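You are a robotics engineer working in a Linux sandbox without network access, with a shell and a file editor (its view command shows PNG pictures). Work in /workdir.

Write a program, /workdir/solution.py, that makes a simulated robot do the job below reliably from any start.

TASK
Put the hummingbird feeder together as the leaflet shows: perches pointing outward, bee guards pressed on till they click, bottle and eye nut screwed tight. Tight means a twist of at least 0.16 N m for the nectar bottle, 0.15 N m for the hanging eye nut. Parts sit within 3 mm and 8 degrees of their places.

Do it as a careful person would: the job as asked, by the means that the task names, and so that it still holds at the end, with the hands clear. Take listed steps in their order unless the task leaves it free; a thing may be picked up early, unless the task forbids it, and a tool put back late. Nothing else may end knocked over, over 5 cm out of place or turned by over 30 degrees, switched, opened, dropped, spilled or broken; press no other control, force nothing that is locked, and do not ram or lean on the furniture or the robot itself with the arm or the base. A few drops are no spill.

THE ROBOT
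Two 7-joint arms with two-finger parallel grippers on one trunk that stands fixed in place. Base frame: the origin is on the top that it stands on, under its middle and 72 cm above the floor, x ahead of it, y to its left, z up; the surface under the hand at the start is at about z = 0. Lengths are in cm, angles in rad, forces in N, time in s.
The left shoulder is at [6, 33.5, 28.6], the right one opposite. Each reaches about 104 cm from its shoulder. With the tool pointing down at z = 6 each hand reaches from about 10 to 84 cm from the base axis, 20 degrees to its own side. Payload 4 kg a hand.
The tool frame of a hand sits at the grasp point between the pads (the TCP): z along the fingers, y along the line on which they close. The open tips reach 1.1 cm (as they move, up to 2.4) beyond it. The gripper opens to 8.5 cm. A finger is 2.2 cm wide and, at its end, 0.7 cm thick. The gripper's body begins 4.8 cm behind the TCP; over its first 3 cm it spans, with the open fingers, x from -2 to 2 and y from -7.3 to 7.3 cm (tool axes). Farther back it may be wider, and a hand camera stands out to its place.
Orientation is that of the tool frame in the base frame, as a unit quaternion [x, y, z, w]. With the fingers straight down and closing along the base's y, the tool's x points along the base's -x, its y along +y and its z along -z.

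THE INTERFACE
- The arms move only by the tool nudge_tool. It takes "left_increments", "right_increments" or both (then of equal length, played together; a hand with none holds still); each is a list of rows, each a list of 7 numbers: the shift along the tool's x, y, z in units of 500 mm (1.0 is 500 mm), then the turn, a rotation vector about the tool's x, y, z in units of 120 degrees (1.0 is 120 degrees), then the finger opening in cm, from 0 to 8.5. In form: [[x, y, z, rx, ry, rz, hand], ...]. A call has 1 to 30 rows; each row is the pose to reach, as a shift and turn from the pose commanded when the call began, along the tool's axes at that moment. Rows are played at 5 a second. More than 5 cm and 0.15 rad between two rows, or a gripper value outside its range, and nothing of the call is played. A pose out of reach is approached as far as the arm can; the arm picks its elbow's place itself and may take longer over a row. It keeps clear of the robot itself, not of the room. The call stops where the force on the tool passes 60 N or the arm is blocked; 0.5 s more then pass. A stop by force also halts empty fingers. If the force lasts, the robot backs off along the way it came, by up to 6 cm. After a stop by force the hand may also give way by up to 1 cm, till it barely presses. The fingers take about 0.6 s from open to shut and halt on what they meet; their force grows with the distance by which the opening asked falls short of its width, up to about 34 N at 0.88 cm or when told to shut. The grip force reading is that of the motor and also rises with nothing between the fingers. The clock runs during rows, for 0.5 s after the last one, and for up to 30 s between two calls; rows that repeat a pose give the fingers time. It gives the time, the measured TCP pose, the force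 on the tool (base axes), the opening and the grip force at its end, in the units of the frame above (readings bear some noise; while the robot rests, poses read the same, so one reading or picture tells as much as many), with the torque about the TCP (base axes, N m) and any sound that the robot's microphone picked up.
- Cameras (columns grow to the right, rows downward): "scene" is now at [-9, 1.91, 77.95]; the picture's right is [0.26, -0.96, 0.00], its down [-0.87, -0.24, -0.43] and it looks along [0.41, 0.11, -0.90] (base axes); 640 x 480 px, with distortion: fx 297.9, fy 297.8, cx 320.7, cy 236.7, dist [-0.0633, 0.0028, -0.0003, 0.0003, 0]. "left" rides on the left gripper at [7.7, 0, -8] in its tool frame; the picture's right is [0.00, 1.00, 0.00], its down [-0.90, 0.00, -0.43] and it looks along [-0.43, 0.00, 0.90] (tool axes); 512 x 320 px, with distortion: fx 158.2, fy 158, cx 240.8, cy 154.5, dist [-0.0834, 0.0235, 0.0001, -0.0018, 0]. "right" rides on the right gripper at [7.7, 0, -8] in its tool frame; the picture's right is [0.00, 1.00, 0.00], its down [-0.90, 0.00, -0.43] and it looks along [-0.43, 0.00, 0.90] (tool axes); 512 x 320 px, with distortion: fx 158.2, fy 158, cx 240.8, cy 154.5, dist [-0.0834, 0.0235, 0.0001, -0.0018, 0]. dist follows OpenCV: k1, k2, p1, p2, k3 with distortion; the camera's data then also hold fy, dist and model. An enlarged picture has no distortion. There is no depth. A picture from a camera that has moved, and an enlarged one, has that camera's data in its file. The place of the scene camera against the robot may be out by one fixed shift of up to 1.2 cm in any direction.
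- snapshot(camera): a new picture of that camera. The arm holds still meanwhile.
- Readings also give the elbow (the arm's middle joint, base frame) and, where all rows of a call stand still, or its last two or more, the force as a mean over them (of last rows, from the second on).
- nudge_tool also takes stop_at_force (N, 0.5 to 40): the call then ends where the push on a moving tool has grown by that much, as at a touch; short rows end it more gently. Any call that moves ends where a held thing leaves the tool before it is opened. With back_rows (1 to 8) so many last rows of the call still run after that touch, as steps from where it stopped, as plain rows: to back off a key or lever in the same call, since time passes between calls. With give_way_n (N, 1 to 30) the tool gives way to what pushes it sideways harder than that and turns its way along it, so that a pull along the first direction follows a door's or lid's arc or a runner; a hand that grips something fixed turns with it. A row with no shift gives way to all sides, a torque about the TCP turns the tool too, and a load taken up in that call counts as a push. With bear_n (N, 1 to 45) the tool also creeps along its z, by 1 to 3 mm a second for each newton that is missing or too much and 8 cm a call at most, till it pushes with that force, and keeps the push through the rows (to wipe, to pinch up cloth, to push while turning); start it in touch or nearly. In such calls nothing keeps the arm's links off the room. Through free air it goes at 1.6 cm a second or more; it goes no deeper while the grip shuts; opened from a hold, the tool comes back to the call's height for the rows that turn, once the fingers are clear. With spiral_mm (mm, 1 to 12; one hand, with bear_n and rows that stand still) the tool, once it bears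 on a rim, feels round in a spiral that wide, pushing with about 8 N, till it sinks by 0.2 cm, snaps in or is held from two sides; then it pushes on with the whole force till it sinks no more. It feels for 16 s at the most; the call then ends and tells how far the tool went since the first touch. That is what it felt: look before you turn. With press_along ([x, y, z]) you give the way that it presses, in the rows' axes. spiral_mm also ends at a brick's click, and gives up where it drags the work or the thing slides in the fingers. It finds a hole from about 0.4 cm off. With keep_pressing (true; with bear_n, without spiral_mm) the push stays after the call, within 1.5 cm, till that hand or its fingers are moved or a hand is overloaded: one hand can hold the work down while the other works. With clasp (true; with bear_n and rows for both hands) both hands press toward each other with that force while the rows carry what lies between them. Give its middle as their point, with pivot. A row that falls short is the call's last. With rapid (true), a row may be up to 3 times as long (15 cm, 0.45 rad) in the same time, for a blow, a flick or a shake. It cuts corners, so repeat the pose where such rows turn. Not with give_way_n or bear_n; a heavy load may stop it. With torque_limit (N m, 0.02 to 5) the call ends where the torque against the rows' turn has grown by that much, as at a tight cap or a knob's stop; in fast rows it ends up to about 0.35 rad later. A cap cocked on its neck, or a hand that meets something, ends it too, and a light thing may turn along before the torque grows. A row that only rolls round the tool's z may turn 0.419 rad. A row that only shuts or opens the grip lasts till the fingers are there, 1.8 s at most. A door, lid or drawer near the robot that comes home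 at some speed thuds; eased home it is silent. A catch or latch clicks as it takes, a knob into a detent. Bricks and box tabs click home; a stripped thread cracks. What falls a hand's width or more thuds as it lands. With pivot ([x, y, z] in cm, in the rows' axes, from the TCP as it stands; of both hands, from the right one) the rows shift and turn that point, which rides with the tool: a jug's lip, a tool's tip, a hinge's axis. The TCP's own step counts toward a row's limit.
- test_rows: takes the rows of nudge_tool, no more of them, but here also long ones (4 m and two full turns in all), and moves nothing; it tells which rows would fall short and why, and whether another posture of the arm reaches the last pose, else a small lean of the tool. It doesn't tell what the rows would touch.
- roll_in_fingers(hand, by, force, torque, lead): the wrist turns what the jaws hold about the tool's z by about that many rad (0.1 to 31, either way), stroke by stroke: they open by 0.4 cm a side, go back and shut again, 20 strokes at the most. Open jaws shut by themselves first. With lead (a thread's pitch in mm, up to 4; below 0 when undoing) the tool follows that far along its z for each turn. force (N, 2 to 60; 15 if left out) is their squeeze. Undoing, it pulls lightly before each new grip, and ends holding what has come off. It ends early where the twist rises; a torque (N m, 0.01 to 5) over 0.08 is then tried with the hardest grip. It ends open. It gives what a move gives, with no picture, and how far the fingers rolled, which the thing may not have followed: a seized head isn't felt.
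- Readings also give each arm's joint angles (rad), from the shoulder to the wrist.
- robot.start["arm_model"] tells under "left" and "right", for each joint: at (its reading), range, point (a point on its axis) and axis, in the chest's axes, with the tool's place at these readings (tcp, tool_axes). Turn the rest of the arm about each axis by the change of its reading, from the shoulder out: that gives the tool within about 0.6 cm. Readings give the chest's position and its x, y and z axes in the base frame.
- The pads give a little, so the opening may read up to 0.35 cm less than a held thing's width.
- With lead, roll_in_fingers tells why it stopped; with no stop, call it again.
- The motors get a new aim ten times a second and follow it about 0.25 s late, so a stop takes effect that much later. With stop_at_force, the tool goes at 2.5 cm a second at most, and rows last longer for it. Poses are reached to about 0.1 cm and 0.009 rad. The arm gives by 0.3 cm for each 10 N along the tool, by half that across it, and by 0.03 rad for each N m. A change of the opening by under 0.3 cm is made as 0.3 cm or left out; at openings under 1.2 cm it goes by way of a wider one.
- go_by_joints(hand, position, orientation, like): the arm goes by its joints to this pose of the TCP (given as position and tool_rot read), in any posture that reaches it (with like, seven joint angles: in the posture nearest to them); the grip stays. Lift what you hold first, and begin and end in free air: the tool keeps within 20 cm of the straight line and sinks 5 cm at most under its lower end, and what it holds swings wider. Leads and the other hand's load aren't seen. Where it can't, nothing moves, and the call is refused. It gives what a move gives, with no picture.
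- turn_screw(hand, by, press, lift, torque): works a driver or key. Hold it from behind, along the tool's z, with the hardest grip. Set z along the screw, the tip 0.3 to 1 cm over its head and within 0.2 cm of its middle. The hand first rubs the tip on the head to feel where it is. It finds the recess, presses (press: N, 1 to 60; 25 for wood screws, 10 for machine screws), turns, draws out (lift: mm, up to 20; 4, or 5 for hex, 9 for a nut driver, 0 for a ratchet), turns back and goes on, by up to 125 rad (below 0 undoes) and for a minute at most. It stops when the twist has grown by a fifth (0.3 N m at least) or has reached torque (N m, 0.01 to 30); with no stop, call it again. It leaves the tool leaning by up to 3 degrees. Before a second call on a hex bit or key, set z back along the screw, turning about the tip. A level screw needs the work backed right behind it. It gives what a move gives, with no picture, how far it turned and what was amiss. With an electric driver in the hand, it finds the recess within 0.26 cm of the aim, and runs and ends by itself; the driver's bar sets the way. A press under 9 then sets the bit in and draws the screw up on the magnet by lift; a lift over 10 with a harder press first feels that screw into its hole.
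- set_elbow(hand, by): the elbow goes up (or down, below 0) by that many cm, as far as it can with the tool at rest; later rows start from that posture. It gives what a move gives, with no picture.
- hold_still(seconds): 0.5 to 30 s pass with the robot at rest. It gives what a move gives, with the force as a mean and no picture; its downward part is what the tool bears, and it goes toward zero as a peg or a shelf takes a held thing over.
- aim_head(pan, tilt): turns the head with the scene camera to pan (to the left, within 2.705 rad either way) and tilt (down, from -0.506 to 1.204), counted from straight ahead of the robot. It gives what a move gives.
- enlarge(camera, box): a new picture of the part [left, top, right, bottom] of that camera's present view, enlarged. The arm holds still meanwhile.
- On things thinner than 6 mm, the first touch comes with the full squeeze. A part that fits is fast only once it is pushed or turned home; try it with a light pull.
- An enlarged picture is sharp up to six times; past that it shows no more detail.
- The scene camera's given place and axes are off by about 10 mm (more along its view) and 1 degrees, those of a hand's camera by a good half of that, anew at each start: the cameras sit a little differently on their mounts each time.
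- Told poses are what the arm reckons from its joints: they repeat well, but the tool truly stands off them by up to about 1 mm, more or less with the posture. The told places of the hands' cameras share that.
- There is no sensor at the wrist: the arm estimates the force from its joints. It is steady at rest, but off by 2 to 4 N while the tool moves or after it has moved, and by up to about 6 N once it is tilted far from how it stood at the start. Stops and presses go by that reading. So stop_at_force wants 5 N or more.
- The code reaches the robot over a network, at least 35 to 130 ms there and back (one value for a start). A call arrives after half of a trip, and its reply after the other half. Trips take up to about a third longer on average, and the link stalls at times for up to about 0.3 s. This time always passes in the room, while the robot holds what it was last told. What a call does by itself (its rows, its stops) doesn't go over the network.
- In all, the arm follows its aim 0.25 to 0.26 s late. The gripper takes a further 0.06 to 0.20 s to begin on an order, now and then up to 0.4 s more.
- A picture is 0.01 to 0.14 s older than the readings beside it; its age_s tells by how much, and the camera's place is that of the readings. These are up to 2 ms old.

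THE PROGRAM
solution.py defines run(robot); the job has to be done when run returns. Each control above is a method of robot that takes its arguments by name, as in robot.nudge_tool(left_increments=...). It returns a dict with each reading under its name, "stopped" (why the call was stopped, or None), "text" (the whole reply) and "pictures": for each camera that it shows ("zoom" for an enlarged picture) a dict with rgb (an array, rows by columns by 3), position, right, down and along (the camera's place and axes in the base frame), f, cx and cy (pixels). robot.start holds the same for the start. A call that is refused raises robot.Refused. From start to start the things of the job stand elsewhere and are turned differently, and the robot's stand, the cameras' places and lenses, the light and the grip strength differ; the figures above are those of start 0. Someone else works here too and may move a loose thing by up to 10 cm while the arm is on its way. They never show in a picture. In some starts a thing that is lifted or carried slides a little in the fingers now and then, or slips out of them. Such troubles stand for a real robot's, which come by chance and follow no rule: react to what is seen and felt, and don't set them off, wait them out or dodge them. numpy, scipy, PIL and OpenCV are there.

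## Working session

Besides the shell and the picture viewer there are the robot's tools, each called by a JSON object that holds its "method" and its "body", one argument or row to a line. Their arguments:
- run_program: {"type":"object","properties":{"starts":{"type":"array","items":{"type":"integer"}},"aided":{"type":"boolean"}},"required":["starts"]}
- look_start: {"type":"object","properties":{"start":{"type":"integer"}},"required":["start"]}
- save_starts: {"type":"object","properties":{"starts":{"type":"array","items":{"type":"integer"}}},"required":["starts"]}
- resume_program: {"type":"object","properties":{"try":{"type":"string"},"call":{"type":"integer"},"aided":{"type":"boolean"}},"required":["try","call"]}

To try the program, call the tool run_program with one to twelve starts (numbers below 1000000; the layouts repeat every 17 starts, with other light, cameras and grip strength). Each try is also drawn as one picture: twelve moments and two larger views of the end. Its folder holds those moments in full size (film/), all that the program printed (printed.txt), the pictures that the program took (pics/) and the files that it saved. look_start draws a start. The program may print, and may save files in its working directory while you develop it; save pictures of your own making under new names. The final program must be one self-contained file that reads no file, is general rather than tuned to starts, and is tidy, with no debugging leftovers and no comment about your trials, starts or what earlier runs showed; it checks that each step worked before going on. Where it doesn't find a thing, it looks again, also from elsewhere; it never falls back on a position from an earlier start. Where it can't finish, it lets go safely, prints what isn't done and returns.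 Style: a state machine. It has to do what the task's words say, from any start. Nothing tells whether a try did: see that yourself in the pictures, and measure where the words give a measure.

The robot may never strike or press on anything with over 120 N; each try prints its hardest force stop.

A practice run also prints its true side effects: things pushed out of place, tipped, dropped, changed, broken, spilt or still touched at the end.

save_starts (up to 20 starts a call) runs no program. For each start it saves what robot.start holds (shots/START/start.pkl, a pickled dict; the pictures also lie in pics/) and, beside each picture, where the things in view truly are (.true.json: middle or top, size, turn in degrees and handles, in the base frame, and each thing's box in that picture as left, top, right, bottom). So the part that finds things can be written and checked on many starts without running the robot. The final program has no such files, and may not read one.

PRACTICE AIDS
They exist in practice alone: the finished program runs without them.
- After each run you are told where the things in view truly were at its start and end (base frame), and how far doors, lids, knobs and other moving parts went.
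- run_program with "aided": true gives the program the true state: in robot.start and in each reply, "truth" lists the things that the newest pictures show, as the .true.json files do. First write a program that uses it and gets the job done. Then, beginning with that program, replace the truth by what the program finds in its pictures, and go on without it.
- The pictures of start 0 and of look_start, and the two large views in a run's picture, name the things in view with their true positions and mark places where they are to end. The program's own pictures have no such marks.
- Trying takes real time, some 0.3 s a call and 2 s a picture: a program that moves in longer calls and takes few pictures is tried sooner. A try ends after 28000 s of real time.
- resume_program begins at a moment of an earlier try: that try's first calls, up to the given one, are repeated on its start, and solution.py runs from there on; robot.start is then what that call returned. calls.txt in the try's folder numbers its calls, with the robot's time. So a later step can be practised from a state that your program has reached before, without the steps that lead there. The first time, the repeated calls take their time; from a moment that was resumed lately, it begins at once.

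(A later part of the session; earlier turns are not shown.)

```bash
cd /workdir && cat src/d_kin.py src/e_vision.py
```

```text
# ---------------------------------------------------------------- kinematics

class Chain:
    """Forward and inverse kinematics of one arm, for many postures at once."""

    def __init__(self, model, chest):
        self.point = carry(chest, model["point"])
        self.axis = unit(np.array(model["axis"]) @ chest[:3, :3].T)
        axes = Rotation.from_matrix(np.array(model["tool_axes"]).T).as_matrix()
        self.tool = chest @ frame(axes, model["tcp"])
        self.tool, self.point, self.axis = self.forward(-np.array(model["at"]))
        self.low, self.high = np.array(model["range"]).T
        self.shoulder = self.point[1]
        self.upper, self.fore = np.diff(self.point[[1, 3, 5], 2])
        self.hand = self.tool[2, 3] - self.point[5, 2]
        self.sense = np.sign(self.axis.sum(axis=1))

    def forward(self, q):
        """Tool pose, joint points and joint axes."""
        q = np.asarray(q, float)
        rot = np.broadcast_to(np.eye(3), q.shape[:-1] + (3, 3))
        pos = np.zeros(q.shape[:-1] + (3,))
        points, axes = [], []
        for k in range(7):
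            skew = cross(np.eye(3), self.axis[k])
            value = q[..., k, None, None]
            points.append(rot @ self.point[k] + pos)
            axes.append(rot @ self.axis[k])
            rot = rot @ (np.eye(3) + np.sin(value) * skew + (1 - np.cos(value)) * (skew @ skew))
            pos = points[-1] - rot @ self.point[k]
        tool = np.zeros(q.shape[:-1] + (4, 4))
        tool[..., :3, :3] = rot @ self.tool[:3, :3]
        tool[..., :3, 3] = rot @ self.tool[:3, 3] + pos
        tool[..., 3, 3] = 1
        return tool, np.stack(points, -2), np.stack(axes, -2)

    def settle(self, q, target, rounds=3):
        """Least-motion steps toward the target, as the arm takes them; also the miss."""
        for last in [False] * rounds + [True]:
            tool, points, axes = self.forward(q)
            twist = 0.5 * sum(cross(tool[..., :3, k], target[..., :3, k]) for k in range(3))
            error = np.concatenate([(target[..., :3, 3] - tool[..., :3, 3]) / 100, twist], -1)
            if last:
                return q, 100 * norm(error[..., :3]) + 20 * norm(twist)
            jac = np.concatenate([cross(axes, tool[..., None, :3, 3] - points) / 100, axes], -1)
            square = np.swapaxes(jac, -1, -2) @ jac + 1e-5 * np.eye(6)
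            q = q + np.clip((jac @ np.linalg.solve(square, error[..., None]))[..., 0], -0.4, 0.4)

    def slack(self, q):
        """How far the nearest joint is from its end."""
        return np.minimum(q - self.low, self.high - q).min(axis=-1)

    def within_reach(self, wrists):
        distance = norm(wrists - self.shoulder)
        return (distance > 25) & (distance < self.upper + self.fore - 0.15)

    def postures(self, targets, swivels=(0.0, 0.45, -0.45, 0.9, -0.9)):
        """Elbow-up postures that reach the targets: the target's index and the joint angles."""
        targets = np.asarray(targets)
        wrist = (targets[:, :3, 3] - self.hand * targets[:, :3, 2] - self.shoulder)[:, None]
        cosine = (norm(wrist) ** 2 - self.upper ** 2 - self.fore ** 2) / (2 * self.upper * self.fore)
        q = np.zeros((len(targets), len(swivels), 7))
        q[..., 2] = swivels
        q[..., 3] = np.arccos(np.clip(cosine, -1, 0.995))
        out = self.fore * np.sin(q[..., 3])
        ahead, aside = out * np.cos(q[..., 2]), out * np.sin(q[..., 2])
        up = self.upper + self.fore * np.cos(q[..., 3])
        rise = np.clip(wrist[..., 2] / np.hypot(ahead, up), -1, 1)
        q[..., 1] = np.arccos(rise) - np.arctan2(ahead, up)
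        reach = ahead * np.cos(q[..., 1]) + up * np.sin(q[..., 1])
        q[..., 0] = wrap(np.arctan2(wrist[..., 1], wrist[..., 0]) - np.arctan2(aside, reach))
        index = np.repeat(np.arange(len(targets)), len(swivels))
        near = cosine[index, 0] < 1.02
        q, index = q.reshape(-1, 7)[near], index[near]
        if not len(q):
            return index, q
        bare = self.forward(q * self.sense)[0][:, :3, :3] @ self.tool[:3, :3].T
        rest = np.swapaxes(bare, 1, 2) @ targets[index, :3, :3] @ self.tool[:3, :3].T
        q[:, 4] = np.arctan2(rest[:, 1, 2], rest[:, 0, 2])
        q[:, 5] = np.arccos(np.clip(rest[:, 2, 2], -1, 1))
        q[:, 6] = np.arctan2(rest[:, 2, 1], -rest[:, 2, 0])
        flipped = wrap(q * [1, 1, 1, 1, 1, -1, 1] + [0, 0, 0, 0, PI, 0, PI])
        q, index = np.vstack([q, flipped]) * self.sense, np.tile(index, 2)
        natural = (self.slack(q) > -0.05) & (np.abs(q[:, 4]) < 2.3)
        q, index = q[natural], index[natural]
        q, miss = self.settle(q, targets[index], 4)
        good = (miss < 0.05) & (self.slack(q) > 0.04)
        return index[good], q[good]

    def follow(self, q, poses):
        """The postures that the arm passes along a list of poses, and whether it manages."""
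        path, good = [], True
        for pose in poses:
            after, miss = self.settle(q, pose)
            good = good & (miss < 0.1) & (self.slack(after) > 0.03)
            good = good & (np.abs(after - q).max(axis=-1) < 0.45)
            q = after
            path.append(q)
        return np.array(path), good



# ---------------------------------------------------------------- the robot's body, as balls (x, y, z, radius)

OPEN = 8.5


def tip_reach(opening):
    """How far the finger tips stand beyond the tool point."""
    return np.sqrt(5.715 ** 2 - (opening / 2 - 0.55) ** 2) - 3.27


def beads(start, end, radius, count):
    return [(*point, radius) for point in np.linspace(start, end, count)]


def finger_balls(opening):
    """Both fingers' last 4 cm, in the tool frame."""
    y, z = opening / 2, tip_reach(opening)
    one = [ball for back in (0.36, 0.9, 1.45) for ball in beads((-0.77, y + 0.36, z - back), (0.77, y + 0.36, z - back), 0.41, 4)]
    one += [(x, y + 0.65, z - back, 0.72) for x in (-0.55, 0.55) for back in (2.2, 3.0)]
    return np.vstack([one, np.multiply(one, (1, -1, 1, 1))])


@functools.lru_cache(None)
def hand_balls(opening):
    """The hand with its fingers and cameras, in the tool frame."""
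    y, z, shut = opening / 2, tip_reach(opening), 1 - opening / OPEN
    knuckle, elbow = np.array([0, y + 2.4, z - 5.2]), np.array([0, 6.2 - 0.7 * shut, -8.7 + 2.3 * shut])
    one = [(x, y + 1.0, z - 4.2, 1.1) for x in (-0.95, 0.95)] + beads(knuckle, elbow, 1.45, 3)
    one += [(x, y / 2 + 1.1, z / 2 - 6.1, 1.4) for x in (-0.95, 0.95)] + [(0, 1.6, -8.9, 3.3)]
    one += [(-4.0, 1.0, -10.8, 2.2), (-4.0, 1.0, -13.8, 2.2), (5.9, 3.2, -15.8, 2.5)]
    middle = [(0, 0, -11.6, 4.6), (0, 0, -15.5, 4.6), (5.9, 0, -15.8, 2.5), (5.3, 0, -10.8, 1.6), (8.4, 0, -9.6, 2.5)]
    return np.vstack([finger_balls(opening), one, np.multiply(one, (1, -1, 1, 1)), middle])


@functools.lru_cache(None)
def hand_screens(opening):
    """Solids that stand for the hand where its own camera sees it, in the tool frame."""
    y, z = opening / 2, tip_reach(opening)
    sideways = frame(np.column_stack([Y, Z, X]))
    links = [([(y + 0.75, z - 0.9), (y + 0.3, z - 0.9), (y + 0.3, z - 4.6), (y + 1.45, z - 4.6), (y + 1.4, z - 2.0)], 1.15),
             ([(y + 1.4, z - 3.5), (y, z - 3.8), (0.6 * y, -8), (7.4, -8), (y + 3.2, z - 4.7)], 1.2),
             ([(y + 1.4, z - 3.9), (y, z - 3.9), (0.6, -7.8), (2.1, -7.8)], 2.0)]
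    meshes = [block((-1.13, 1.13), (y - 0.03, y + 0.75), (z - 3.8, z + 0.03))]
    meshes += [placed(sideways, prism(outline, -half, half)) for outline, half in links]
    meshes += [placed(turn(Z * PI), mesh) for mesh in meshes] + [block((-3.2, 3.2), (-2.5, 2.5), (-8, -6.2))]
    return [Solid(mesh, spacing=20) for mesh in meshes]


def moved_balls(poses, balls):
    centres = carry(poses, balls[:, :3])
    return np.concatenate([centres, np.broadcast_to(balls[:, 3:], (*centres.shape[:-1], 1))], -1)


def link_balls(points):
    """The upper arm, the forearm and the wrist, from the joint points."""
    shoulder, elbow, wrist, flange = (points[..., k, None, :] for k in (1, 3, 5, 6))
    links = [(shoulder, elbow, np.linspace(0.35, 1, 6), 6.6), (elbow, wrist, np.linspace(0.2, 1, 6), 5.4),
             (wrist, flange, np.array([0.5, 1.0]), 4.6)]
    return np.concatenate([np.concatenate([start + (end - start) * shares[:, None],
                                           np.full((*points.shape[:-2], len(shares), 1), radius)], -1)
                           for start, end, shares, radius in links], -2)


def column_balls(chain):
    """An arm's fixed foot and its shoulder."""
    x, y, z = chain.shoulder
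    return np.array(beads((x, y, 0), (x, y, 18), 4.85, 10) + beads((x - 3.5, y, 1), (x - 3.5, y, 7), 3.0, 3)
                    + [(x, y, z - 5, 5.8), (x, y, z + 1, 6.4)])


MAST = np.array([(0, 0, 0.5, 5.3), (0, 0, 3.5, 5.3), (0, 0, 7, 4.8), (-8, 0, 10, 4.0), (-12, 0, 78, 9.0)]
                + beads((-5, 0, 10.5), (4.8, 0, 10.5), 3.4, 5) + beads((0, 0, 12), (-16.5, 0, 76), 2.6, 24))

# ---------------------------------------------------------------- pictures and model fitting

FREE = (3.0, 3.0, 3.0, 1.0, 1.0, 1.0)
LOOSE = (1.0, 1.0, 0.3, 0.3, 0.3, 1.0)
SNUG = (0.3, 0.3, 0.15, 0.1, 0.1, 0.2)
HELD = (0.2, 0.2, 0.15, 0.05, 0.15, 0.05)
LEVEL = (1.0, 1.0, 0.1, 0.003, 0.003, 1.0)
FLAT = (1.0, 1.0, 0.02, 0.002, 0.002, 1.0)


class Thing:
    """A thing of some kind at a pose that is known to within `doubt` cm."""

    def __init__(self, kind, pose, doubt=0.1):
        self.kind, self.solid, self.pose, self.doubt = kind, kind.solid, pose, doubt
        self.score, self.seen, self.failures = 0.0, 0.0, 0
        self.expect(FLAT)

    def expect(self, spread, axes=np.eye(3)):
        """Ties the next fit to the present pose, with a spread along and about the given axes."""
        rot = np.kron(np.eye(2), axes)
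        self.belief, self.firmness = self.pose, rot @ np.diag(1 / np.square(spread)) @ rot.T
        return self

    @property
    def middle(self):
        return carry(self.pose, self.solid.middle)

    @property
    def cloud(self):
        return carry(self.pose, self.solid.cloud)

    def distance(self, points, limit):
        """How far the points are from its surface; beyond their limit, only a lower bound."""
        local = carry(inverse(self.pose), points)
        distance = norm(local - np.clip(local, self.solid.low, self.solid.high))
        near, most = distance < limit, np.max(limit)
        distance[near] = np.minimum(self.kind.tree.query(local[near], distance_upper_bound=most)[0], most)
        return distance


def displace(things, motion):
    for thing in things:
        thing.pose = motion @ thing.pose


class Eye:
    """A camera, with the correction from its told pose to its true one."""

    def __init__(self, offset=0.7, twist=0.012):
        self.fix = np.eye(4)
        self.spread = np.repeat([offset, twist], 3)
        self.firmness = np.diag(1 / self.spread ** 2)


def told_pose(picture):
    axes = np.column_stack([picture[key] for key in ("right", "down", "along")])
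    return frame(Rotation.from_matrix(axes).as_matrix(), picture["position"])


def ramp(value, start, end):
    return np.clip((value - start) / (end - start), 0, 1)


def hues(rgb):
    """Redness, yellowness and lightness, all on a logarithmic scale."""
    red, green, blue = np.moveaxis(np.log(rgb + 8), -1, 0)
    return red - green, green - blue, (red + green + blue) / 3


class View:
    """An enlarged picture, which has no distortion, and the parts of the robot that hide things in it."""

    def __init__(self, picture, eye, screens=(), balls=None):
        self.eye, self.told, self.screens = eye, told_pose(picture), list(screens)
        self.focal, self.centre = picture["f"], np.array([picture["cx"], picture["cy"]])
        self.rgb = cv2.GaussianBlur(np.asarray(picture["rgb"], np.float32), (0, 0), 0.8)
        self.size, self.made = np.array(self.rgb.shape[1::-1]), {}
        red, yellow, light = hues(self.rgb[::4, ::4])
        grey = (np.abs(red) < 0.2) & (np.abs(yellow - 0.08) < 0.25) & (light > 3.9)
        self.cast = (np.median(red[grey]), np.median(yellow[grey])) if grey.sum() > 300 else (0.0, 0.1)
        self.depth = np.full(self.rgb.shape[:2], np.inf, np.float32)
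        if balls is not None:
            local = self.local(balls[:, :3])
            for k in np.argsort(-local[:, 2]):
                if local[k, 2] > balls[k, 3] + 1:
                    ring = cross(unit(local[k]), [(np.cos(a), np.sin(a), 0) for a in np.arange(12) * PI / 6])
                    corners = np.clip(self.pixels(local[k] + unit(ring) * balls[k, 3]), -9999, 9999)
                    cv2.fillConvexPoly(self.depth, corners.astype(np.int32), float(local[k, 2]))

    def around(self, point, radius, fineness=np.inf):
        """The part of the picture about a point, with at most `fineness` pixels per cm."""
        scale, middle = self.scale(point), self.project(point)
        low = np.clip(middle - 1.3 * radius * scale, 0, self.size - 24).astype(int)
        high = np.clip(middle + 1.3 * radius * scale, low + 24, self.size).astype(int)
        ratio = min(1.0, max(fineness / scale, 16 / (high - low).min()))
        part, window = copy.copy(self), np.s_[low[1]:high[1], low[0]:high[0]]
        part.rgb = cv2.resize(self.rgb[window], None, fx=ratio, fy=ratio, interpolation=cv2.INTER_AREA)
        part.size, part.made = np.array(part.rgb.shape[1::-1]), {}
        part.depth = cv2.resize(self.depth[window], tuple(part.size), interpolation=cv2.INTER_NEAREST)
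        part.focal, part.centre = self.focal * ratio, (self.centre - low + 0.5) * ratio - 0.5
        return part

    @property
    def pose(self):
        return self.told @ self.eye.fix

    def local(self, points):
        return carry(inverse(self.pose), points)

    def pixels(self, local):
        return local[..., :2] / np.maximum(local[..., 2:], 1e-3) * self.focal + self.centre

    def project(self, points):
        return self.pixels(self.local(points))

    def scale(self, point):
        """Pixels per cm at a point."""
        return self.focal / max(self.local(point)[2], 1.0)

    def rays(self, pixels):
        flat = (np.asarray(pixels, float) - self.centre) / self.focal
        return np.concatenate([flat, np.ones_like(flat[..., :1])], -1) @ self.pose[:3, :3].T

    def on_level(self, pixels, height):
        rays, origin = self.rays(pixels), self.pose[:3, 3]
        return origin + rays * (height - origin[2]) / np.minimum(rays[..., 2:], -1e-3)

    def shows(self, pixels, margin=2):
        return ((pixels > margin) & (pixels < self.size - 1 - margin)).all(axis=-1)

    def open_to(self, points):
        """Which points lie in the picture, with no arm in front of them."""
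        local = self.local(points)
        pixels = self.pixels(local)
        cells = np.clip(pixels, 0, self.size - 1).astype(int)
        return self.shows(pixels, 3) & (local[..., 2] > 2) & (local[..., 2] < self.depth[cells[..., 1], cells[..., 0]])

    def slopes(self, shrink=1):
        """The relative slopes of three tones along the columns and the rows of the shrunk picture."""
        if shrink not in self.made:
            tone = self.rgb @ np.float32([[0.3, 0.5, 0.2], [0.9, -0.9, 0.0], [0.3, 0.3, -0.6]]).T
            if shrink > 1:
                tone = cv2.GaussianBlur(tone, (0, 0), 0.45 * shrink)[::shrink, ::shrink]
            light = cv2.GaussianBlur(tone[..., 0], (0, 0), max(8 / shrink, 3))[..., None] + 20
            self.made[shrink] = [cv2.Sobel(tone, cv2.CV_32F, dx, 1 - dx, scale=1 / 8) / light for dx in (1, 0)]
        return self.made[shrink]

    def field(self, shrink):
        """Edge directions (as doubled angles) times their distinctness, in the shrunk picture."""
        if ("field", shrink) not in self.made:
            gx, gy = self.slopes(shrink)
            doubled = np.dstack([(gx * gx - gy * gy).sum(axis=2), (2 * gx * gy).sum(axis=2)])
            self.made["field", shrink] = doubled / (norm(doubled)[..., None] + np.float32(0.035 ** 2))
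        return self.made["field", shrink]

    def stain(self, colour):
        """How surely each pixel has a colour."""
        if colour not in self.made:
            red, yellow, light = hues(self.rgb)
            red, yellow = red - self.cast[0], yellow - self.cast[1]
            if colour == "red":
                stain = ramp(red, 0.07, 0.18) * ramp(yellow - 0.2 * red, 0.15, 0.05)
            elif colour == "green":
                stain = ramp(red, -0.1, -0.3) * ramp(yellow, 0.0, 0.12)
            elif colour == "gold":
                stain = ramp(yellow - red, 0.15, 0.4) * ramp(yellow, 0.35, 0.55) * ramp(red, -0.12, -0.02)
            elif colour == "wood":
                stain = ramp(yellow, 0.1, 0.2) * ramp(red, 0.0, 0.06) * ramp(yellow - 0.3 * red, 0.0, 0.1)
            else:
                size = int(np.clip(2.4 * self.scale(self.on_level(self.size / 2, 0)), 5, 250))
                lift = cv2.morphologyEx(light, cv2.MORPH_TOPHAT, np.ones((size, size), np.uint8))
                stain = ramp(lift, 0.1, 0.22) * ramp(np.hypot(red, yellow), 0.3, 0.2)
            self.made[colour] = (stain * ramp(light, 2.7, 3.0)).astype(np.float32)
        return self.made[colour]

    def silhouette(self, solids, rim=0):
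        """The pixels that the (solid, pose) pairs cover, widened by `rim` pixels."""
        mask = np.zeros(self.size[::-1], np.uint8)
        for solid, pose in solids:
            local = self.local(carry(pose, solid.points))
            faces = solid.faces[solid.facing(carry(inverse(pose), self.pose[:3, 3]))]
            corners = np.clip(self.pixels(local), -2e4, 2e4)[faces[(local[faces, 2] > 0.5).all(axis=1)]]
            near = ((corners.max(axis=1) > 0) & (corners.min(axis=1) < self.size)).all(axis=1)
            for triangle in np.rint(corners[near] * 16).astype(np.int32):
                cv2.fillConvexPoly(mask, triangle, 1, shift=4)
        return cv2.dilate(mask, np.ones((2 * int(rim) + 1,) * 2, np.uint8)) > 0


def sample(image, pixels):
    """The image's values at pixels given as an (n, m, 2) array."""
    return cv2.remap(image, pixels.astype(np.float32), None, cv2.INTER_LINEAR, borderMode=cv2.BORDER_REPLICATE)


def shapes(things):
    return [(thing.solid, thing.pose) for thing in things]


def hidden(view, local, solids, slack=0.04):
    """Which points, given in the camera's frame, lie behind any of the (solid, pose) pairs."""
    result = np.zeros(len(local), bool)
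    for solid, pose in solids:
        pose = inverse(view.pose) @ pose
        middle = carry(pose, solid.middle)
        near = np.flatnonzero(~result & (norm(cross(unit(local), middle)) < solid.radius))
        if not len(near):
            continue
        corners = carry(pose, solid.points)[solid.faces[solid.facing(inverse(pose)[:3, 3])]]
        spans = cross(np.roll(corners, -1, axis=1), np.roll(corners, -2, axis=1))
        volume = np.sum(spans[:, 0] * corners[:, 0], axis=1)
        spans = (spans[np.abs(volume) > 1e-7] / volume[np.abs(volume) > 1e-7, None, None]).astype(np.float32)
        points = (local[near] * (1 - slack / norm(local[near]))[:, None]).astype(np.float32).T
        a, b, c = (spans[:, k] @ points for k in range(3))
        result[near] = ((np.minimum(np.minimum(a, b), c) >= 0) & (a + b + c > 1)).any(axis=0)
    return result


class Outline:
    """Points along the edges of a thing that show in a view."""

    def __init__(self, view, thing, others=(), most=500):
        self.view, self.thing, solid, inner = view, thing, thing.solid, thing.kind.inner
        eye = carry(inverse(thing.pose), view.pose[:3, 3])
        front = solid.facing(eye)[solid.sides]
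        turning = front[:, 0] != front[:, 1]
        chosen = np.flatnonzero(turning | (solid.sharp & front.any(axis=1) & (inner > 0)))
        start, end = solid.points[solid.edges[chosen]].transpose(1, 0, 2)
        lengths = norm(cross(end - start, unit(start - eye)))
        total = np.cumsum(lengths)
        step = max(2.5 / view.scale(thing.middle), total[-1] / (2 * most))
        marks = np.arange(step / 2, total[-1], step)
        which = np.searchsorted(total, marks)
        self.tangents = (end - start)[which]
        self.points = end[which] - self.tangents * ((total[which] - marks) / lengths[which])[:, None]
        local, _, normals = self.locate()
        keep = ~hidden(view, local, [(solid, thing.pose)])
        whole = keep.sum()
        keep &= view.open_to(carry(thing.pose, self.points))
        keep[keep] = ~hidden(view, local[keep], [*shapes(others), *view.screens])
        self.share = keep.sum() / max(whole, 1)
        local, normals = local[keep], np.pad(normals[keep], ((0, 0), (0, 1)))
        aside = normals * 2 * local[:, 2:] / view.focal
        self.rim = np.zeros(len(local))
        for sign in (1, -1):
            self.rim += sign * ~hidden(view, 50 * (local + sign * aside), [(solid, thing.pose)])
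        self.points, self.tangents = self.points[keep], self.tangents[keep]
        self.weight = np.where(self.rim != 0, 1.0, inner)

    def locate(self):
        """The points in the camera's frame and in the picture, and the edges' normals there."""
        pose = inverse(self.view.pose) @ self.thing.pose
        local = carry(pose, self.points)
        normals = unit(cross(local, self.tangents @ pose[:3, :3].T)[:, :2])
        return local, self.view.pixels(local), normals

    def seek(self, reach):
        """For each point the offset along its normal to the likeliest edge, and how distinct that is."""
        _, pixels, normals = self.locate()
        span = int(np.ceil(2 * reach)) + 1
        steps = np.arange(-span, span + 1)
        probe = pixels[:, None] + steps[:, None] * normals[:, None]
        gx, gy = (sample(slope, probe) for slope in self.view.slopes())
        nx, ny = normals[:, 0, None, None], normals[:, 1, None, None]
        across = norm(gx * nx + gy * ny)
        strength = np.maximum(across - 1.2 * norm(gx * ny - gy * nx), 0)[:, 1:-1]
        before, here, after = across[:, :-2], across[:, 1:-1], across[:, 2:]
        peak = (here >= before) & (here > after)
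        merit = peak * strength / (strength + 0.04) * np.exp(-0.5 * (steps[1:-1] / reach) ** 2)
        best = np.arange(len(pixels)), merit.argmax(axis=1)
        bend = np.minimum(before - 2 * here + after, -1e-6)[best]
        offset = steps[1:-1][best[1]] + np.clip(0.5 * (before - after)[best] / bend, -0.5, 0.5)
        distinct = (peak * strength)[best] ** 2
        self.marks = pixels + offset[:, None] * normals
        self.trust = distinct / (distinct + 0.012 ** 2)
        return offset

    def match(self):
        """The weighted share of the points that have an edge on them."""
        if not self.weight.sum():
            return 0.0
        tolerance = max(1.1, 0.035 * self.view.scale(self.thing.middle))
        close = np.exp(-0.5 * (self.seek(tolerance) / tolerance) ** 2)
        return float(np.average(self.trust * close, weights=self.weight))

    def best_shift(self, reach):
        """Slides the outline by up to `reach` pixels: the best agreement and its shift."""
        if self.weight.sum() < 5:
            return 0.0, np.zeros(2)
        _, pixels, normals = self.locate()
        shrink = int(np.clip(np.ptp(pixels, axis=0).max() / 70, 1, 4))
        span = int(np.ceil(reach / shrink))
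        field = np.pad(self.view.field(shrink), ((span, span + 1), (span, span + 1), (0, 0)))
        cells = np.rint(pixels / shrink).astype(int)
        low, high = cells.min(axis=0), cells.max(axis=0) + 1
        stamp = np.zeros((*(high - low)[::-1], 2), np.float32)
        doubled = np.column_stack([normals[:, 0] ** 2 - normals[:, 1] ** 2, 2 * normals[:, 0] * normals[:, 1]])
        np.add.at(stamp, tuple((cells - low).T[::-1]), doubled * self.weight[:, None] / self.weight.sum())
        agreement = cv2.matchTemplate(field[low[1]:high[1] + 2 * span, low[0]:high[0] + 2 * span], stamp, cv2.TM_CCORR)
        _, top, _, where = cv2.minMaxLoc(agreement)
        return top, (np.array(where) - span) * float(shrink)


def slide(view, thing, reach, others=(), level=True):
    """Moves a thing by up to `reach` cm to where its edges agree best with the picture."""
    middle = thing.middle
    agreement, moved = Outline(view, thing, others, 350).best_shift(reach * view.scale(middle))
    pixel = view.project(middle) + moved
    across = view.pose[:3, 3] + view.rays(pixel) * view.local(middle)[2]
    thing.pose = shift((view.on_level(pixel, middle[2]) if level else across) - middle) @ thing.pose
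    return agreement


def fit(things, views, reaches=(5, 3, 1.5, 1.2), others=(), eyes=(), riders=()):
    """Fits the things' poses, and the given cameras' corrections, to the edges in the views.

    Riders move as one with the first thing; others only hide edges.
    """
    slots = {id(item): slice(6 * k, 6 * k + 6) for k, item in enumerate([*things, *eyes])}
    for reach in reaches:
        outlines = [Outline(view, thing, [other for other in (*others, *things, *riders) if other is not thing])
                    for view in views for thing in (*things, *riders)]
        outlines = [outline for outline in outlines if outline.weight.sum() > 5]
        for step in range(4):
            square, pull = np.zeros((6 * len(slots),) * 2), np.zeros(6 * len(slots))
            for item in (*things, *eyes):
                if item in eyes:
                    error = np.r_[item.fix[:3, 3], rotvec(item.fix[:3, :3])]
                else:
                    error = np.r_[item.middle - carry(item.belief, item.solid.middle),
                                  rotvec(item.pose[:3, :3] @ item.belief[:3, :3].T)]
                square[slots[id(item)], slots[id(item)]] = item.firmness
                pull[slots[id(item)]] = -item.firmness @ error
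            for outline in outlines:
                view, thing = outline.view, things[0] if outline.thing in riders else outline.thing
                if step % 2 == 0:
                    outline.seek(reach)
                local, pixels, normals = outline.locate()
                miss = np.sum((outline.marks - pixels) * normals, axis=1)
                weight = outline.weight * outline.trust / (1 + (miss / (0.7 * reach)) ** 2) ** 2
                weight *= min(1.0, 80 / outline.weight.sum()) / 0.6 ** 2
                slope = np.column_stack([normals, -np.sum(normals * local[:, :2], axis=1) / local[:, 2]])
                slope *= view.focal / local[:, 2:]
                world = slope @ view.pose[:3, :3].T
                lever = carry(outline.thing.pose, outline.points) - thing.middle
                jac = np.zeros((len(miss), len(pull)))
                jac[:, slots[id(thing)]] = np.hstack([world, cross(lever, world)])
                if view.eye in eyes:
                    jac[:, slots[id(view.eye)]] = -np.hstack([slope, cross(local, slope)])
                square += jac.T @ (jac * weight[:, None])
                pull += jac.T @ (miss * weight)
            change = np.linalg.solve(square, pull).reshape(-1, 2, 3)
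            for thing, (move, twist) in zip(things, change):
                displace([thing, *riders] if thing is things[0] else [thing], shift(move) @ turn_about(twist, thing.middle))
            for eye, (move, twist) in zip(eyes, change[len(things):]):
                eye.fix = eye.fix @ shift(move) @ turn(twist)
    for thing in (*things, *riders):
        own = [outline for outline in outlines if outline.thing is thing]
        thing.seen = max((outline.share for outline in own), default=0.0)
        thing.score = min((outline.match() for outline in own if outline.share > 0.4 * thing.seen), default=0.0)


def align_eye(eye, views, poses, solid):
    """Sets a camera's correction so that a solid's poses, found view by view, become one on the table."""
    marks = solid.middle + solid.radius * np.array([X, -X, Y, -Y]) * 0.7
    local = [view.local(carry(pose, marks)) for view, pose in zip(views, poses)]

    def unpack(values):
        return shift(values[:3]) @ turn(values[3:6]), shift(*values[6:8], 0) @ turn(Z * values[8])

    def misses(values):
        fix, pose = unpack(values)
        errors = [carry(view.told @ fix, seen) - carry(pose, marks) for view, seen in zip(views, local)]
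        return np.r_[np.ravel(errors) / 0.1, values[:6] / eye.spread]

    eye.fix, pose = unpack(least_squares(misses, np.r_[np.zeros(6), poses[0][:2, 3], heading(poses[0])]).x)
    return pose



def aim_eye(view, pixels, points):
    """Sets a view's camera correction so that known points appear at their pixels."""
    def misses(values):
        view.eye.fix = shift(values[:3]) @ turn(values[3:])
        return np.r_[np.ravel(view.project(points) - pixels) / 1.5, values / view.eye.spread]

    misses(least_squares(misses, np.zeros(6), loss="cauchy", f_scale=3.0, x_scale=view.eye.spread).x)
```

```bash
cd /workdir && cat src/f_finding.py src/g_robot.py
```

```text
# ---------------------------------------------------------------- finding things

GOOD = 0.45


def stitch(tiles, size=(1920, 1440)):
    """One picture made of enlarged parts of the same view, the middle one in the middle of the list."""
    def lens(picture):
        return np.array([[picture["f"], 0, picture["cx"]], [0, picture["f"], picture["cy"]], [0, 0, 1]])

    whole = dict(tiles[len(tiles) // 2], cx=size[0] / 2, cy=size[1] / 2, rgb=np.zeros((*size[::-1], 3), np.uint8))
    for tile in tiles:
        mapping = lens(whole) @ told_pose(whole)[:3, :3].T @ told_pose(tile)[:3, :3] @ np.linalg.inv(lens(tile))
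        part = cv2.warpPerspective(np.ascontiguousarray(tile["rgb"]), mapping, size, borderMode=cv2.BORDER_REPLICATE)
        filled = cv2.warpPerspective(np.ones(tile["rgb"].shape[:2], np.uint8), mapping, size) > 0
        shared = filled & whole["rgb"].any(axis=2)
        gain = np.median((whole["rgb"][shared] + 1.0) / (part[shared] + 1.0)) if shared.sum() > 500 else 1.0
        whole["rgb"][filled] = np.clip(part[filled] * gain, 1, 255)
    return whole


def polygon(corners, step):
    """Points along a closed line, and its directions there."""
    corners = np.asarray(corners, float)
    sides = np.roll(corners, -1, axis=0) - corners
    counts = np.ceil(norm(sides) / step).astype(int)
    points = [corner + np.outer((np.arange(n) + 0.5) / n, side) for corner, side, n in zip(corners, sides, counts)]
    return np.vstack(points), np.repeat(unit(sides), counts, axis=0)


def circle(radius, height, count=40):
    return [(radius * np.cos(a), radius * np.sin(a), height) for a in np.arange(count) * 2 * PI / count]


def grid(middle, reach, step):
    """Points on the table about a middle."""
    steps = np.arange(-reach, reach + step / 2, step)
    return np.array([(middle[0] + x, middle[1] + y, 0.0) for x in steps for y in steps])


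def vote(view, line, spots, yaws, shrink, apart=5.0, count=4):
    """The poses on the table at which a line of edges agrees best with the picture."""
    field = np.pad(view.field(shrink) * np.isinf(view.depth[::shrink, ::shrink, None]), ((1, 1), (1, 1), (0, 0)))
    scores = np.zeros((len(yaws), len(spots)))
    offsets = (spots @ view.pose[:3, :3]).astype(np.float32)
    for row, yaw in zip(scores, yaws):
        points = view.local(carry(turn(Z * yaw), line[0])).astype(np.float32)
        for point, way in zip(points, carry(turn(Z * yaw), line[1]) @ view.pose[:3, :3]):
            local = offsets + point
            cells = np.clip(view.pixels(local) / shrink + 1.5, 0, np.array(field.shape[1::-1]) - 1).astype(int)
            nx, ny = local[:, 1] * way[2] - local[:, 2] * way[1], local[:, 2] * way[0] - local[:, 0] * way[2]
            fx, fy = field[cells[:, 1], cells[:, 0]].T
            row += (fx * (nx * nx - ny * ny) + fy * 2 * nx * ny) / (nx * nx + ny * ny + 1e-9)
    poses = []
    while len(poses) < count and scores.max() > 0:
        yaw, spot = np.unravel_index(scores.argmax(), scores.shape)
        poses.append(shift(spots[spot]) @ turn(Z * yaws[yaw]))
        scores[:, norm(spots - spots[spot]) < apart] = 0
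    return poses


def reaches_for(view, thing, doubt):
    """Search widths in pixels for a fit that starts up to `doubt` cm off."""
    scale = view.scale(thing.middle)
    return np.geomspace(max(doubt * scale, 2.0), max(0.03 * scale, 1.2), 4 if doubt * scale > 4 else 3)


def best_spin(view, thing, others, reach=0.4):
    """Turns a thing about its own z axis, and slides it, to where its edges agree best."""
    start, tried = thing.pose, []
    count = int(np.clip(thing.kind.period * thing.solid.radius / 0.35, 5, 16))
    for spin in wrap(np.arange(count) * thing.kind.period / count, thing.kind.period):
        thing.pose = start @ turn(Z * spin)
        tried.append((slide(view, thing, reach, others), thing.pose))
    thing.pose = max(tried, key=lambda pair: pair[0])[1]


def find_table(view):
    corners = np.array([(-1, -1, 0), (1, -1, 0), (1, 1, 0), (-1, 1, 0)]) * np.r_[TABLE_SIZE / 2, 0]
    spots = grid((25, 0), 60, 2.5)
    spots = spots[(norm(spots) < 62) & (spots[:, 0] > -10)]
    coarse = view.around(view.on_level(view.size / 2, 0), 999, 3)
    tones = np.dstack(hues(coarse.rgb))

    def tones_at(points):
        return sample(tones, coarse.project(points[coarse.open_to(points)])[None])[0]

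    grey = np.median(tones_at(grid((25, 0), 20, 2)), axis=0)
    tables = [Thing(TABLE, pose, 3.0) for pose in vote(view, polygon(corners, 7), spots, np.arange(0, PI, 2 * DEG), 12, count=6)]
    for table in tables:
        fit([table.expect((3, 3, 0.02, 0.001, 0.001, 0.1))], [coarse], (6, 4, 3))
        border = tones_at(np.vstack([carry(table.pose, polygon(corners - inset * np.sign(corners), 2)[0]) for inset in (3, 6)]))
        table.score *= table.seen * np.mean((np.abs(border - grey) < (0.07, 0.07, 0.6)).all(axis=1)) ** 3
    return max(tables, key=lambda table: table.score, default=None)


def on_table(table, points, margin=0.0):
    return (np.abs(carry(inverse(table.pose), points)[..., :2]) < TABLE_SIZE / 2 - margin).all(axis=-1)


def find_leaflet(view, table):
    sheet = carry(SHEET, [(0, -21.2, 0), (0, 21.2, 0), (0, 21.2, 30.3), (0, -21.2, 30.3)])
    spots = grid(table.middle, 76, 1.5)
    spots = spots[on_table(table, spots, 8)]
    coarse = view.around(table.middle, 999, 4)
    found = []
    for back in heading(table.pose) + np.array([PI / 2, -PI / 2]):
        for pose in vote(view, polygon(sheet, 4), spots, back + np.arange(-45, 46, 3) * DEG, 9, count=3):
            found.append(Thing(LEAFLET, pose, 3.0))
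            fit([found[-1].expect((3, 3, 0.02, 0.001, 0.001, 0.2))], [coarse], (6, 4, 2))
    printed = np.maximum(coarse.stain("red"), coarse.stain("green"))
    found = [thing for thing in found if printed[coarse.silhouette(shapes([thing]))].sum() > 100]
    return max(found, key=lambda thing: thing.score * thing.seen, default=None)


def find_basin(view, spots, others=(), covered=False):
    """The basin, standing at one of the spots on the table."""
    rim = polygon(circle(7.2, 2.35) if covered else circle(6.82, 2.0), 2)
    scale = view.scale(spots.mean(axis=0))
    found = []
    for pose in vote(view, rim, spots, [0.0], int(np.clip(0.5 * scale, 2, 14))):
        basin = Thing(BASIN, pose)
        near = view.around(basin.middle, 12, 14)
        riders = [Thing(COVER, pose @ shift(0, 0, 2))] * covered
        best_spin(near, basin, [*others, *riders], 0.8)
        fit([basin.expect(FLAT)], [near], reaches_for(near, basin, 0.3), [*others, *riders])
        found.append(basin)
    return max(found, key=lambda thing: thing.score * min(thing.seen, 0.5), default=None)


def unexplained(view, colour, things):
    """The stain of a colour that none of the things accounts for, and the pixels that tell nothing."""
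    rim = 1 + 0.2 * view.scale(view.on_level(view.size / 2, 0))
    painted = [(solid, thing.pose) for thing in things for paint, solid in thing.kind.paints if paint == colour]
    robot = np.isfinite(view.depth) | view.silhouette(view.screens, rim)
    taken = view.silhouette(painted, rim) | (robot & (colour == "white"))
    tall = [thing for thing in things if thing.kind not in (COVER, RACK, STAND, BASIN)]
    return view.stain(colour) * ~taken, taken | robot | view.silhouette(shapes(tall))


def shadows(view, kind, spot, reach, others):
    """Poses about a spot whose silhouettes cover most of the unexplained stain, the likeliest first."""
    size = kind.solid.radius
    near = view.around(spot, size + reach + 1, min(14 / size, 0.8 / kind.spacing))
    stain, blank = (cv2.resize(np.float32(image), tuple(near.size), interpolation=cv2.INTER_AREA)
                    for image in unexplained(view.around(spot, size + reach + 1, 16), kind.colour, others))
    worth = np.where(blank > 0.5, 1.2 * stain - 0.2, 2 * stain - 1 + 0.4 * (kind is MOAT))
    half, span = int(1.25 * size * near.scale(spot)) + 2, int(reach * near.scale(spot)) + 1
    corner = np.rint(near.project(spot)).astype(int) - half - span
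    cells = np.stack(np.meshgrid(*[np.arange(2 * (half + span) + 1)] * 2), -1) + corner
    worth = cv2.remap(worth, np.float32(cells), None, cv2.INTER_NEAREST, borderValue=-0.1)
    windows = np.lib.stride_tricks.sliding_window_view(worth, (2 * half + 1,) * 2).reshape((2 * span + 1) ** 2, -1)
    middles = carry(kind.attitudes, [kind.solid.middle])[:, 0]
    poses = kind.attitudes.copy()
    poses[:, :3, 3] += near.on_level(near.project(spot), middles[:, 2:]) - middles
    lens = np.column_stack([near.focal * np.eye(3, 2), np.r_[near.centre - near.project(spot) + half + 0.5, 1]])
    cameras = np.float32(lens @ (inverse(near.pose) @ poses)[:, :3])
    cloud = np.float32(np.vstack([kind.solid.cloud.T, np.ones(len(kind.solid.cloud))]))
    stamps = np.zeros((len(poses), (2 * half + 1) ** 2), np.float32)
    for batch in np.array_split(np.arange(len(poses)), len(poses) // 100 + 1):
        rays = cameras[batch] @ cloud
        marks = np.clip(rays[:, :2] / np.maximum(rays[:, 2:], 1), 0, 2 * half).astype(np.int32)
        stamps[batch[:, None], marks[:, 1] * (2 * half + 1) + marks[:, 0]] = 1
    scores = stamps @ windows.T
    moves = np.column_stack(np.divmod(scores.argmax(axis=1), 2 * span + 1)[::-1]) - span
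    places, scores = near.on_level(corner + half + span + moves, middles[:, 2:]), scores.max(axis=1)
    likely = scores > np.maximum(0.6 * scores.max(), 0.1 * stamps.sum(axis=1))
    return [(shift(places[k] - middles[k]) @ kind.attitudes[k], kind.resting[k]) for k in np.argsort(-scores) if likely[k]]


def filled(view, thing, others):
    """How well a thing's silhouette and the stain of its colour agree."""
    near = view.around(thing.middle, thing.solid.radius + 1, 16)
    stain, blank = unexplained(near, thing.kind.colour, others)
    inside = near.silhouette([(thing.solid, thing.pose)])
    about = cv2.dilate(np.uint8(inside), np.ones((2 * int(0.5 * near.scale(thing.middle)) + 1,) * 2, np.uint8)) > 0
    telling = inside & (~blank | (stain > 0.5))
    return stain[telling].sum() / (max(telling.sum(), 0.6 * inside.sum()) + 0.5 * stain[about & ~inside].sum() + 4)


def rate(views, thing, others):
    """How well a fitted thing explains the views, from 0 to 1."""
    showing = [view for view in views if view.open_to(thing.middle)]
    colour = min((filled(view, thing, others) for view in showing), default=0.0)
    return thing.score * min(1.0, colour / 0.7) * min(1.0, thing.seen / 0.4)


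def neighbours(things, point, reach):
    return [thing for thing in things if norm(thing.middle - point) < reach + thing.solid.radius]


def varied(hints, kind, count):
    """The likeliest of the hints that differ from each other, those at rest first."""
    long_axis = X if kind is PERCH else Z
    chosen = []
    for pose, resting in [hint for hint in hints if hint[1]][:1] + hints[:300]:
        if len(chosen) < count and all(
                angle(pose[2, :3], other[2, :3]) + angle(pose[:3, :3] @ long_axis, other[:3, :3] @ long_axis) > 0.6
                for other, _ in chosen):
            chosen.append((pose, resting))
    return chosen


def recognise(views, kind, spot, reach, others, guesses=(), tries=4):
    """The thing of a kind that best explains the views about a spot; its score tells how well."""
    size = kind.solid.radius
    others = neighbours(others, spot, size + reach + 8)
    hints = varied(shadows(views[-1], kind, spot, reach, others), kind, tries)
    views = [view.around(spot, size + reach + 1.5, 24 if size < 4 else 12) for view in views]
    best = None
    for pose, resting in [(guess, False) for guess in guesses] + hints:
        thing = Thing(kind, pose)
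        if size < 4 and views[-1].scale(spot) < 14:
            thing.score = filled(views[-1], thing, others) - (0.1 if resting else 0.2)
        else:
            if 0 < kind.period < PI / 2:
                best_spin(views[-1], thing, others, 0.3 + 0.04 * size)
            if len(views) > 1 and not resting:
                raise_onto_support(views, thing, others)
            fit([thing.expect(FLAT if resting and size > 4 else LOOSE)], views,
                reaches_for(views[-1], thing, 0.2 + 0.03 * size), others)
            thing = settled(views, thing, others)
        if best is None or thing.score > best.score:
            best = thing
        if best.score > 0.65 and kind.period < PI:
            break
    return best


def raise_onto_support(views, thing, others):
    """Moves a thing along the last view's line of sight to where the first view has it too."""
    toward, start, tried = views[-1].pose[:3, 3] - thing.middle, thing.pose, []
    for lift in np.arange(0, 3.6, 0.5):
        thing.pose = shift(toward * lift / toward[2]) @ start
        tried.append((filled(views[0], thing, others) - 0.01 * lift, thing.pose))
    thing.pose = max(tried, key=lambda pair: pair[0])[1]


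def settled(views, thing, others):
    """The thing with its rating as score, laid flat on the table if that fits about as well."""
    thing.score = 0.9 * rate(views, thing, others)
    pose, tip = thing.kind.at_rest(thing.pose)
    if tip < 0.35:
        flat, eye = Thing(thing.kind, pose), views[-1].pose[:3, 3]
        flat.pose = shift(eye + (thing.middle - eye) * (flat.middle - eye)[2] / (thing.middle - eye)[2] - flat.middle) @ pose
        give = 0.003 if abs(pose[2, 2]) > 0.99 else 0.04
        fit([flat.expect((1, 1, 0.08, give, give, 1))], views, reaches_for(views[-1], flat, 0.12)[-2:], others)
        flat.score = rate(views, flat, others)
        if flat.score > thing.score:
            return flat
    return thing


def discover(view, kind, things, table):
    """New things of a kind in a view, and the spots of stain that stay unexplained."""
    middle = view.on_level(view.size / 2, 0)
    small = view.around(middle, 999, 2.5)
    stain = unexplained(view.around(middle, 999, 8), kind.colour, things)[0]
    ground = small.on_level(np.stack(np.meshgrid(*map(np.arange, small.size)), -1), 0.8)
    stain = cv2.resize(stain, tuple(small.size), interpolation=cv2.INTER_AREA) * on_table(table, ground, 1.0)
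    size = kind.solid.radius
    found, odd = [], []
    for _ in range(2 * kind.count + 2):
        density = cv2.GaussianBlur(stain, (0, 0), min(0.5 * size, 2.0) * small.scale(middle))
        row, column = np.unravel_index(density.argmax(), density.shape)
        if density[row, column] < (0.09 if kind in (PERCH, NUT) else 0.16):
            break
        spot = ground[row, column]
        thing = recognise([view], kind, spot, 0.8 * size + 0.3, [*things, *found], tries=3)
        if thing is not None and thing.score > GOOD and not clashes(thing, [*things, *found]):
            found.append(thing)
            stain[small.silhouette(shapes([thing]), 1) | (norm(ground - spot) < 0.4)] = 0
        else:
            odd.append(spot)
            stain[norm(ground - spot) < max(size, 2.0)] = 0
    return found, odd


def clashes(thing, others):
    """Whether much of a thing would lie in the same place as another."""
    return any(np.mean(other.distance(thing.cloud[::7], 0.3) < 0.2) > 0.45 for other in neighbours(others, thing.middle, 0))


# ---------------------------------------------------------------- the robot

BACK = 5.0
PARK = np.array([0.0, -0.1, 0.0, 1.0, 0.0, 1.5, 0.0])


class Arm:
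    """One arm, its camera and what it holds."""

    def __init__(self, name, body, start):
        self.name, self.body, self.eye = name, body, Eye()
        self.chain = Chain(start["arm_model"][name], frame(np.transpose(start["chest axes"]), start["chest position"]))
        self.column = column_balls(self.chain)
        picture = start["pictures"][name]
        self.lens = np.array([[picture["f"], 0, picture["cx"]], [0, picture["fy"], picture["cy"]], [0, 0, 1]])
        self.distortion, self.size = np.array(picture["dist"], float), np.array(picture["rgb"].shape[1::-1])
        self.mount = inverse(self.pose) @ told_pose(picture)
        self.opening, self.load, self.hold, self.held_width = OPEN, None, None, 0.0

    def read(self, key):
        return np.array(self.body.reading[f"{self.name}_{key}"], float)

    @property
    def q(self):
        return self.read("joint angles")

    @property
    def pose(self):
        return frame(Rotation.from_quat(self.read("tool_rot")).as_matrix(), self.read("position"))

    @property
    def width(self):
        return round(float(np.clip(self.read("grip_width"), 0, OPEN)), 1)

    @property
    def other(self):
        return self.body.arms[1 - self.body.arms.index(self)]

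    @property
    def parked(self):
        return np.abs(self.q - PARK)[:6].max() < 0.05

    def balls(self, q):
        tool, points, _ = self.chain.forward(q)
        return np.vstack([link_balls(points), moved_balls(tool, hand_balls(self.width))])

    def glide(self, poses, **options):
        """Moves the tool through poses; returns the last reply, which tells if it was stopped."""
        for first in range(0, len(poses), 30):
            local = inverse(self.pose) @ np.array(poses[first:first + 30])
            rows = np.column_stack([local[:, :3, 3] / 50, rotvec(local[:, :3, :3]) / (2 * PI / 3),
                                    np.full(len(local), self.opening)])
            reply = self.body.call("nudge_tool", **{self.name + "_increments": rows.tolist()}, **options)
            if reply["stopped"]:
                break
        return reply

    def line(self, target, step=1.5, **options):
        return self.glide(between(self.pose, target, step), **options)

    def grip(self, opening):
        self.opening = float(np.clip(opening, 0, OPEN))
        self.glide([self.pose])

    def take(self, part, hold):
        """Notes a part as held, at a pose in the tool frame."""
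        self.load, self.hold, self.held_width = part, hold, self.width

    def check_load(self):
        if self.width < self.held_width - 0.35:
            raise Trouble(f"the {self.load.kind.name} slipped out")

    def measure_load(self, others):
        """Finds out from a picture how the load sits in the fingers."""
        load = self.load
        view = self.photograph(carry(self.pose @ self.hold, load.solid.middle), load.solid.radius + 0.8)
        tool, tried = load.pose @ inverse(self.hold), []
        view = view.around(load.middle, load.solid.radius + 1.5, 60 / load.solid.radius + 20)
        for swivel in (0, 0.3, -0.3, 0.6, -0.6):
            trial = Thing(load.kind, tool @ turn_about(Y * swivel, Z * (tip_reach(self.width) - 0.4)) @ self.hold)
            slide(view, trial, 0.6, others, level=False)
            fit([trial.expect(HELD, tool[:3, :3])], [view], reaches_for(view, trial, 0.15), others)
            tried.append(trial)
            if trial.score > 0.62:
                break
        best = max(tried, key=lambda trial: trial.score)
        if best.score < 0.35:
            raise Trouble(f"the {load.kind.name} is not to be seen in the fingers")
        load.pose, load.score, self.hold = best.pose, best.score, inverse(tool) @ best.pose

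    def release(self, opening):
        """Lets go of the load and backs off."""
        self.load.pose = self.pose @ self.hold
        self.load = None
        self.grip(opening)
        self.line(self.pose @ shift(0, 0, -BACK), 1.0)

    def swing_to(self, q):
        tool = self.chain.forward(q)[0]
        return self.body.call("go_by_joints", hand=self.name, position=tool[:3, 3].tolist(),
                              orientation=Rotation.from_matrix(tool[:3, :3]).as_quat().tolist(), like=q.tolist())

    def photograph(self, point, radius):
        """An enlarged view of the things within a radius of a point."""
        local = carry(inverse(self.pose @ self.mount @ self.eye.fix), point)
        pixel = cv2.projectPoints(local[None], np.zeros(3), np.zeros(3), self.lens, self.distortion)[0].ravel()
        half = np.clip(self.lens[0, 0] * radius / max(local[2], 1) / self.size[1], 1 / 12, 0.5) * self.size
        corner = np.clip(pixel - half, 0, self.size - 2 * half)
        picture = self.body.enlarge(self.name, np.r_[corner, corner + 2 * half])
        tool = told_pose(picture) @ inverse(self.mount)
        if self.load:
            self.load.pose = tool @ self.hold
        return View(picture, self.eye, [(solid, tool) for solid in hand_screens(self.width)],
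                    np.vstack([self.body.trunk, self.other.balls(self.other.q)]))


class Body:
    """The link to the robot, with its latest readings."""

    def __init__(self, robot):
        self.robot, self.reading, self.eye = robot, dict(robot.start), Eye(1.3, 0.017)
        self.pan = robot.start["head pan, tilt"][0]
        self.arms = [Arm(name, self, robot.start) for name in HANDS]
        self.trunk = np.vstack([MAST, *(arm.column for arm in self.arms)])

    def call(self, control, **arguments):
        try:
            reply = getattr(self.robot, control)(**arguments)
        except self.robot.Refused as refusal:
            raise Trouble(f"{control} was refused: {refusal}") from None
        self.reading.update(reply)
        return reply

    def rest(self):
        self.call("hold_still", seconds=0.5)

    def enlarge(self, camera, box):
        return self.call("enlarge", camera=camera, box=[int(round(edge)) for edge in box])["pictures"]["zoom"]

    def overview(self, aside=0.0):
        """The scene camera's whole view, put together from enlarged parts."""
        self.call("aim_head", pan=float(self.pan + aside), tilt=1.15)
        tiles = [self.enlarge("scene", (left, top, left + 224, top + 168)) for top in (0, 156, 312) for left in (0, 208, 416)]
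        return View(stitch(tiles), self.eye, balls=np.vstack([self.trunk, *(arm.balls(arm.q) for arm in self.arms)]))
```

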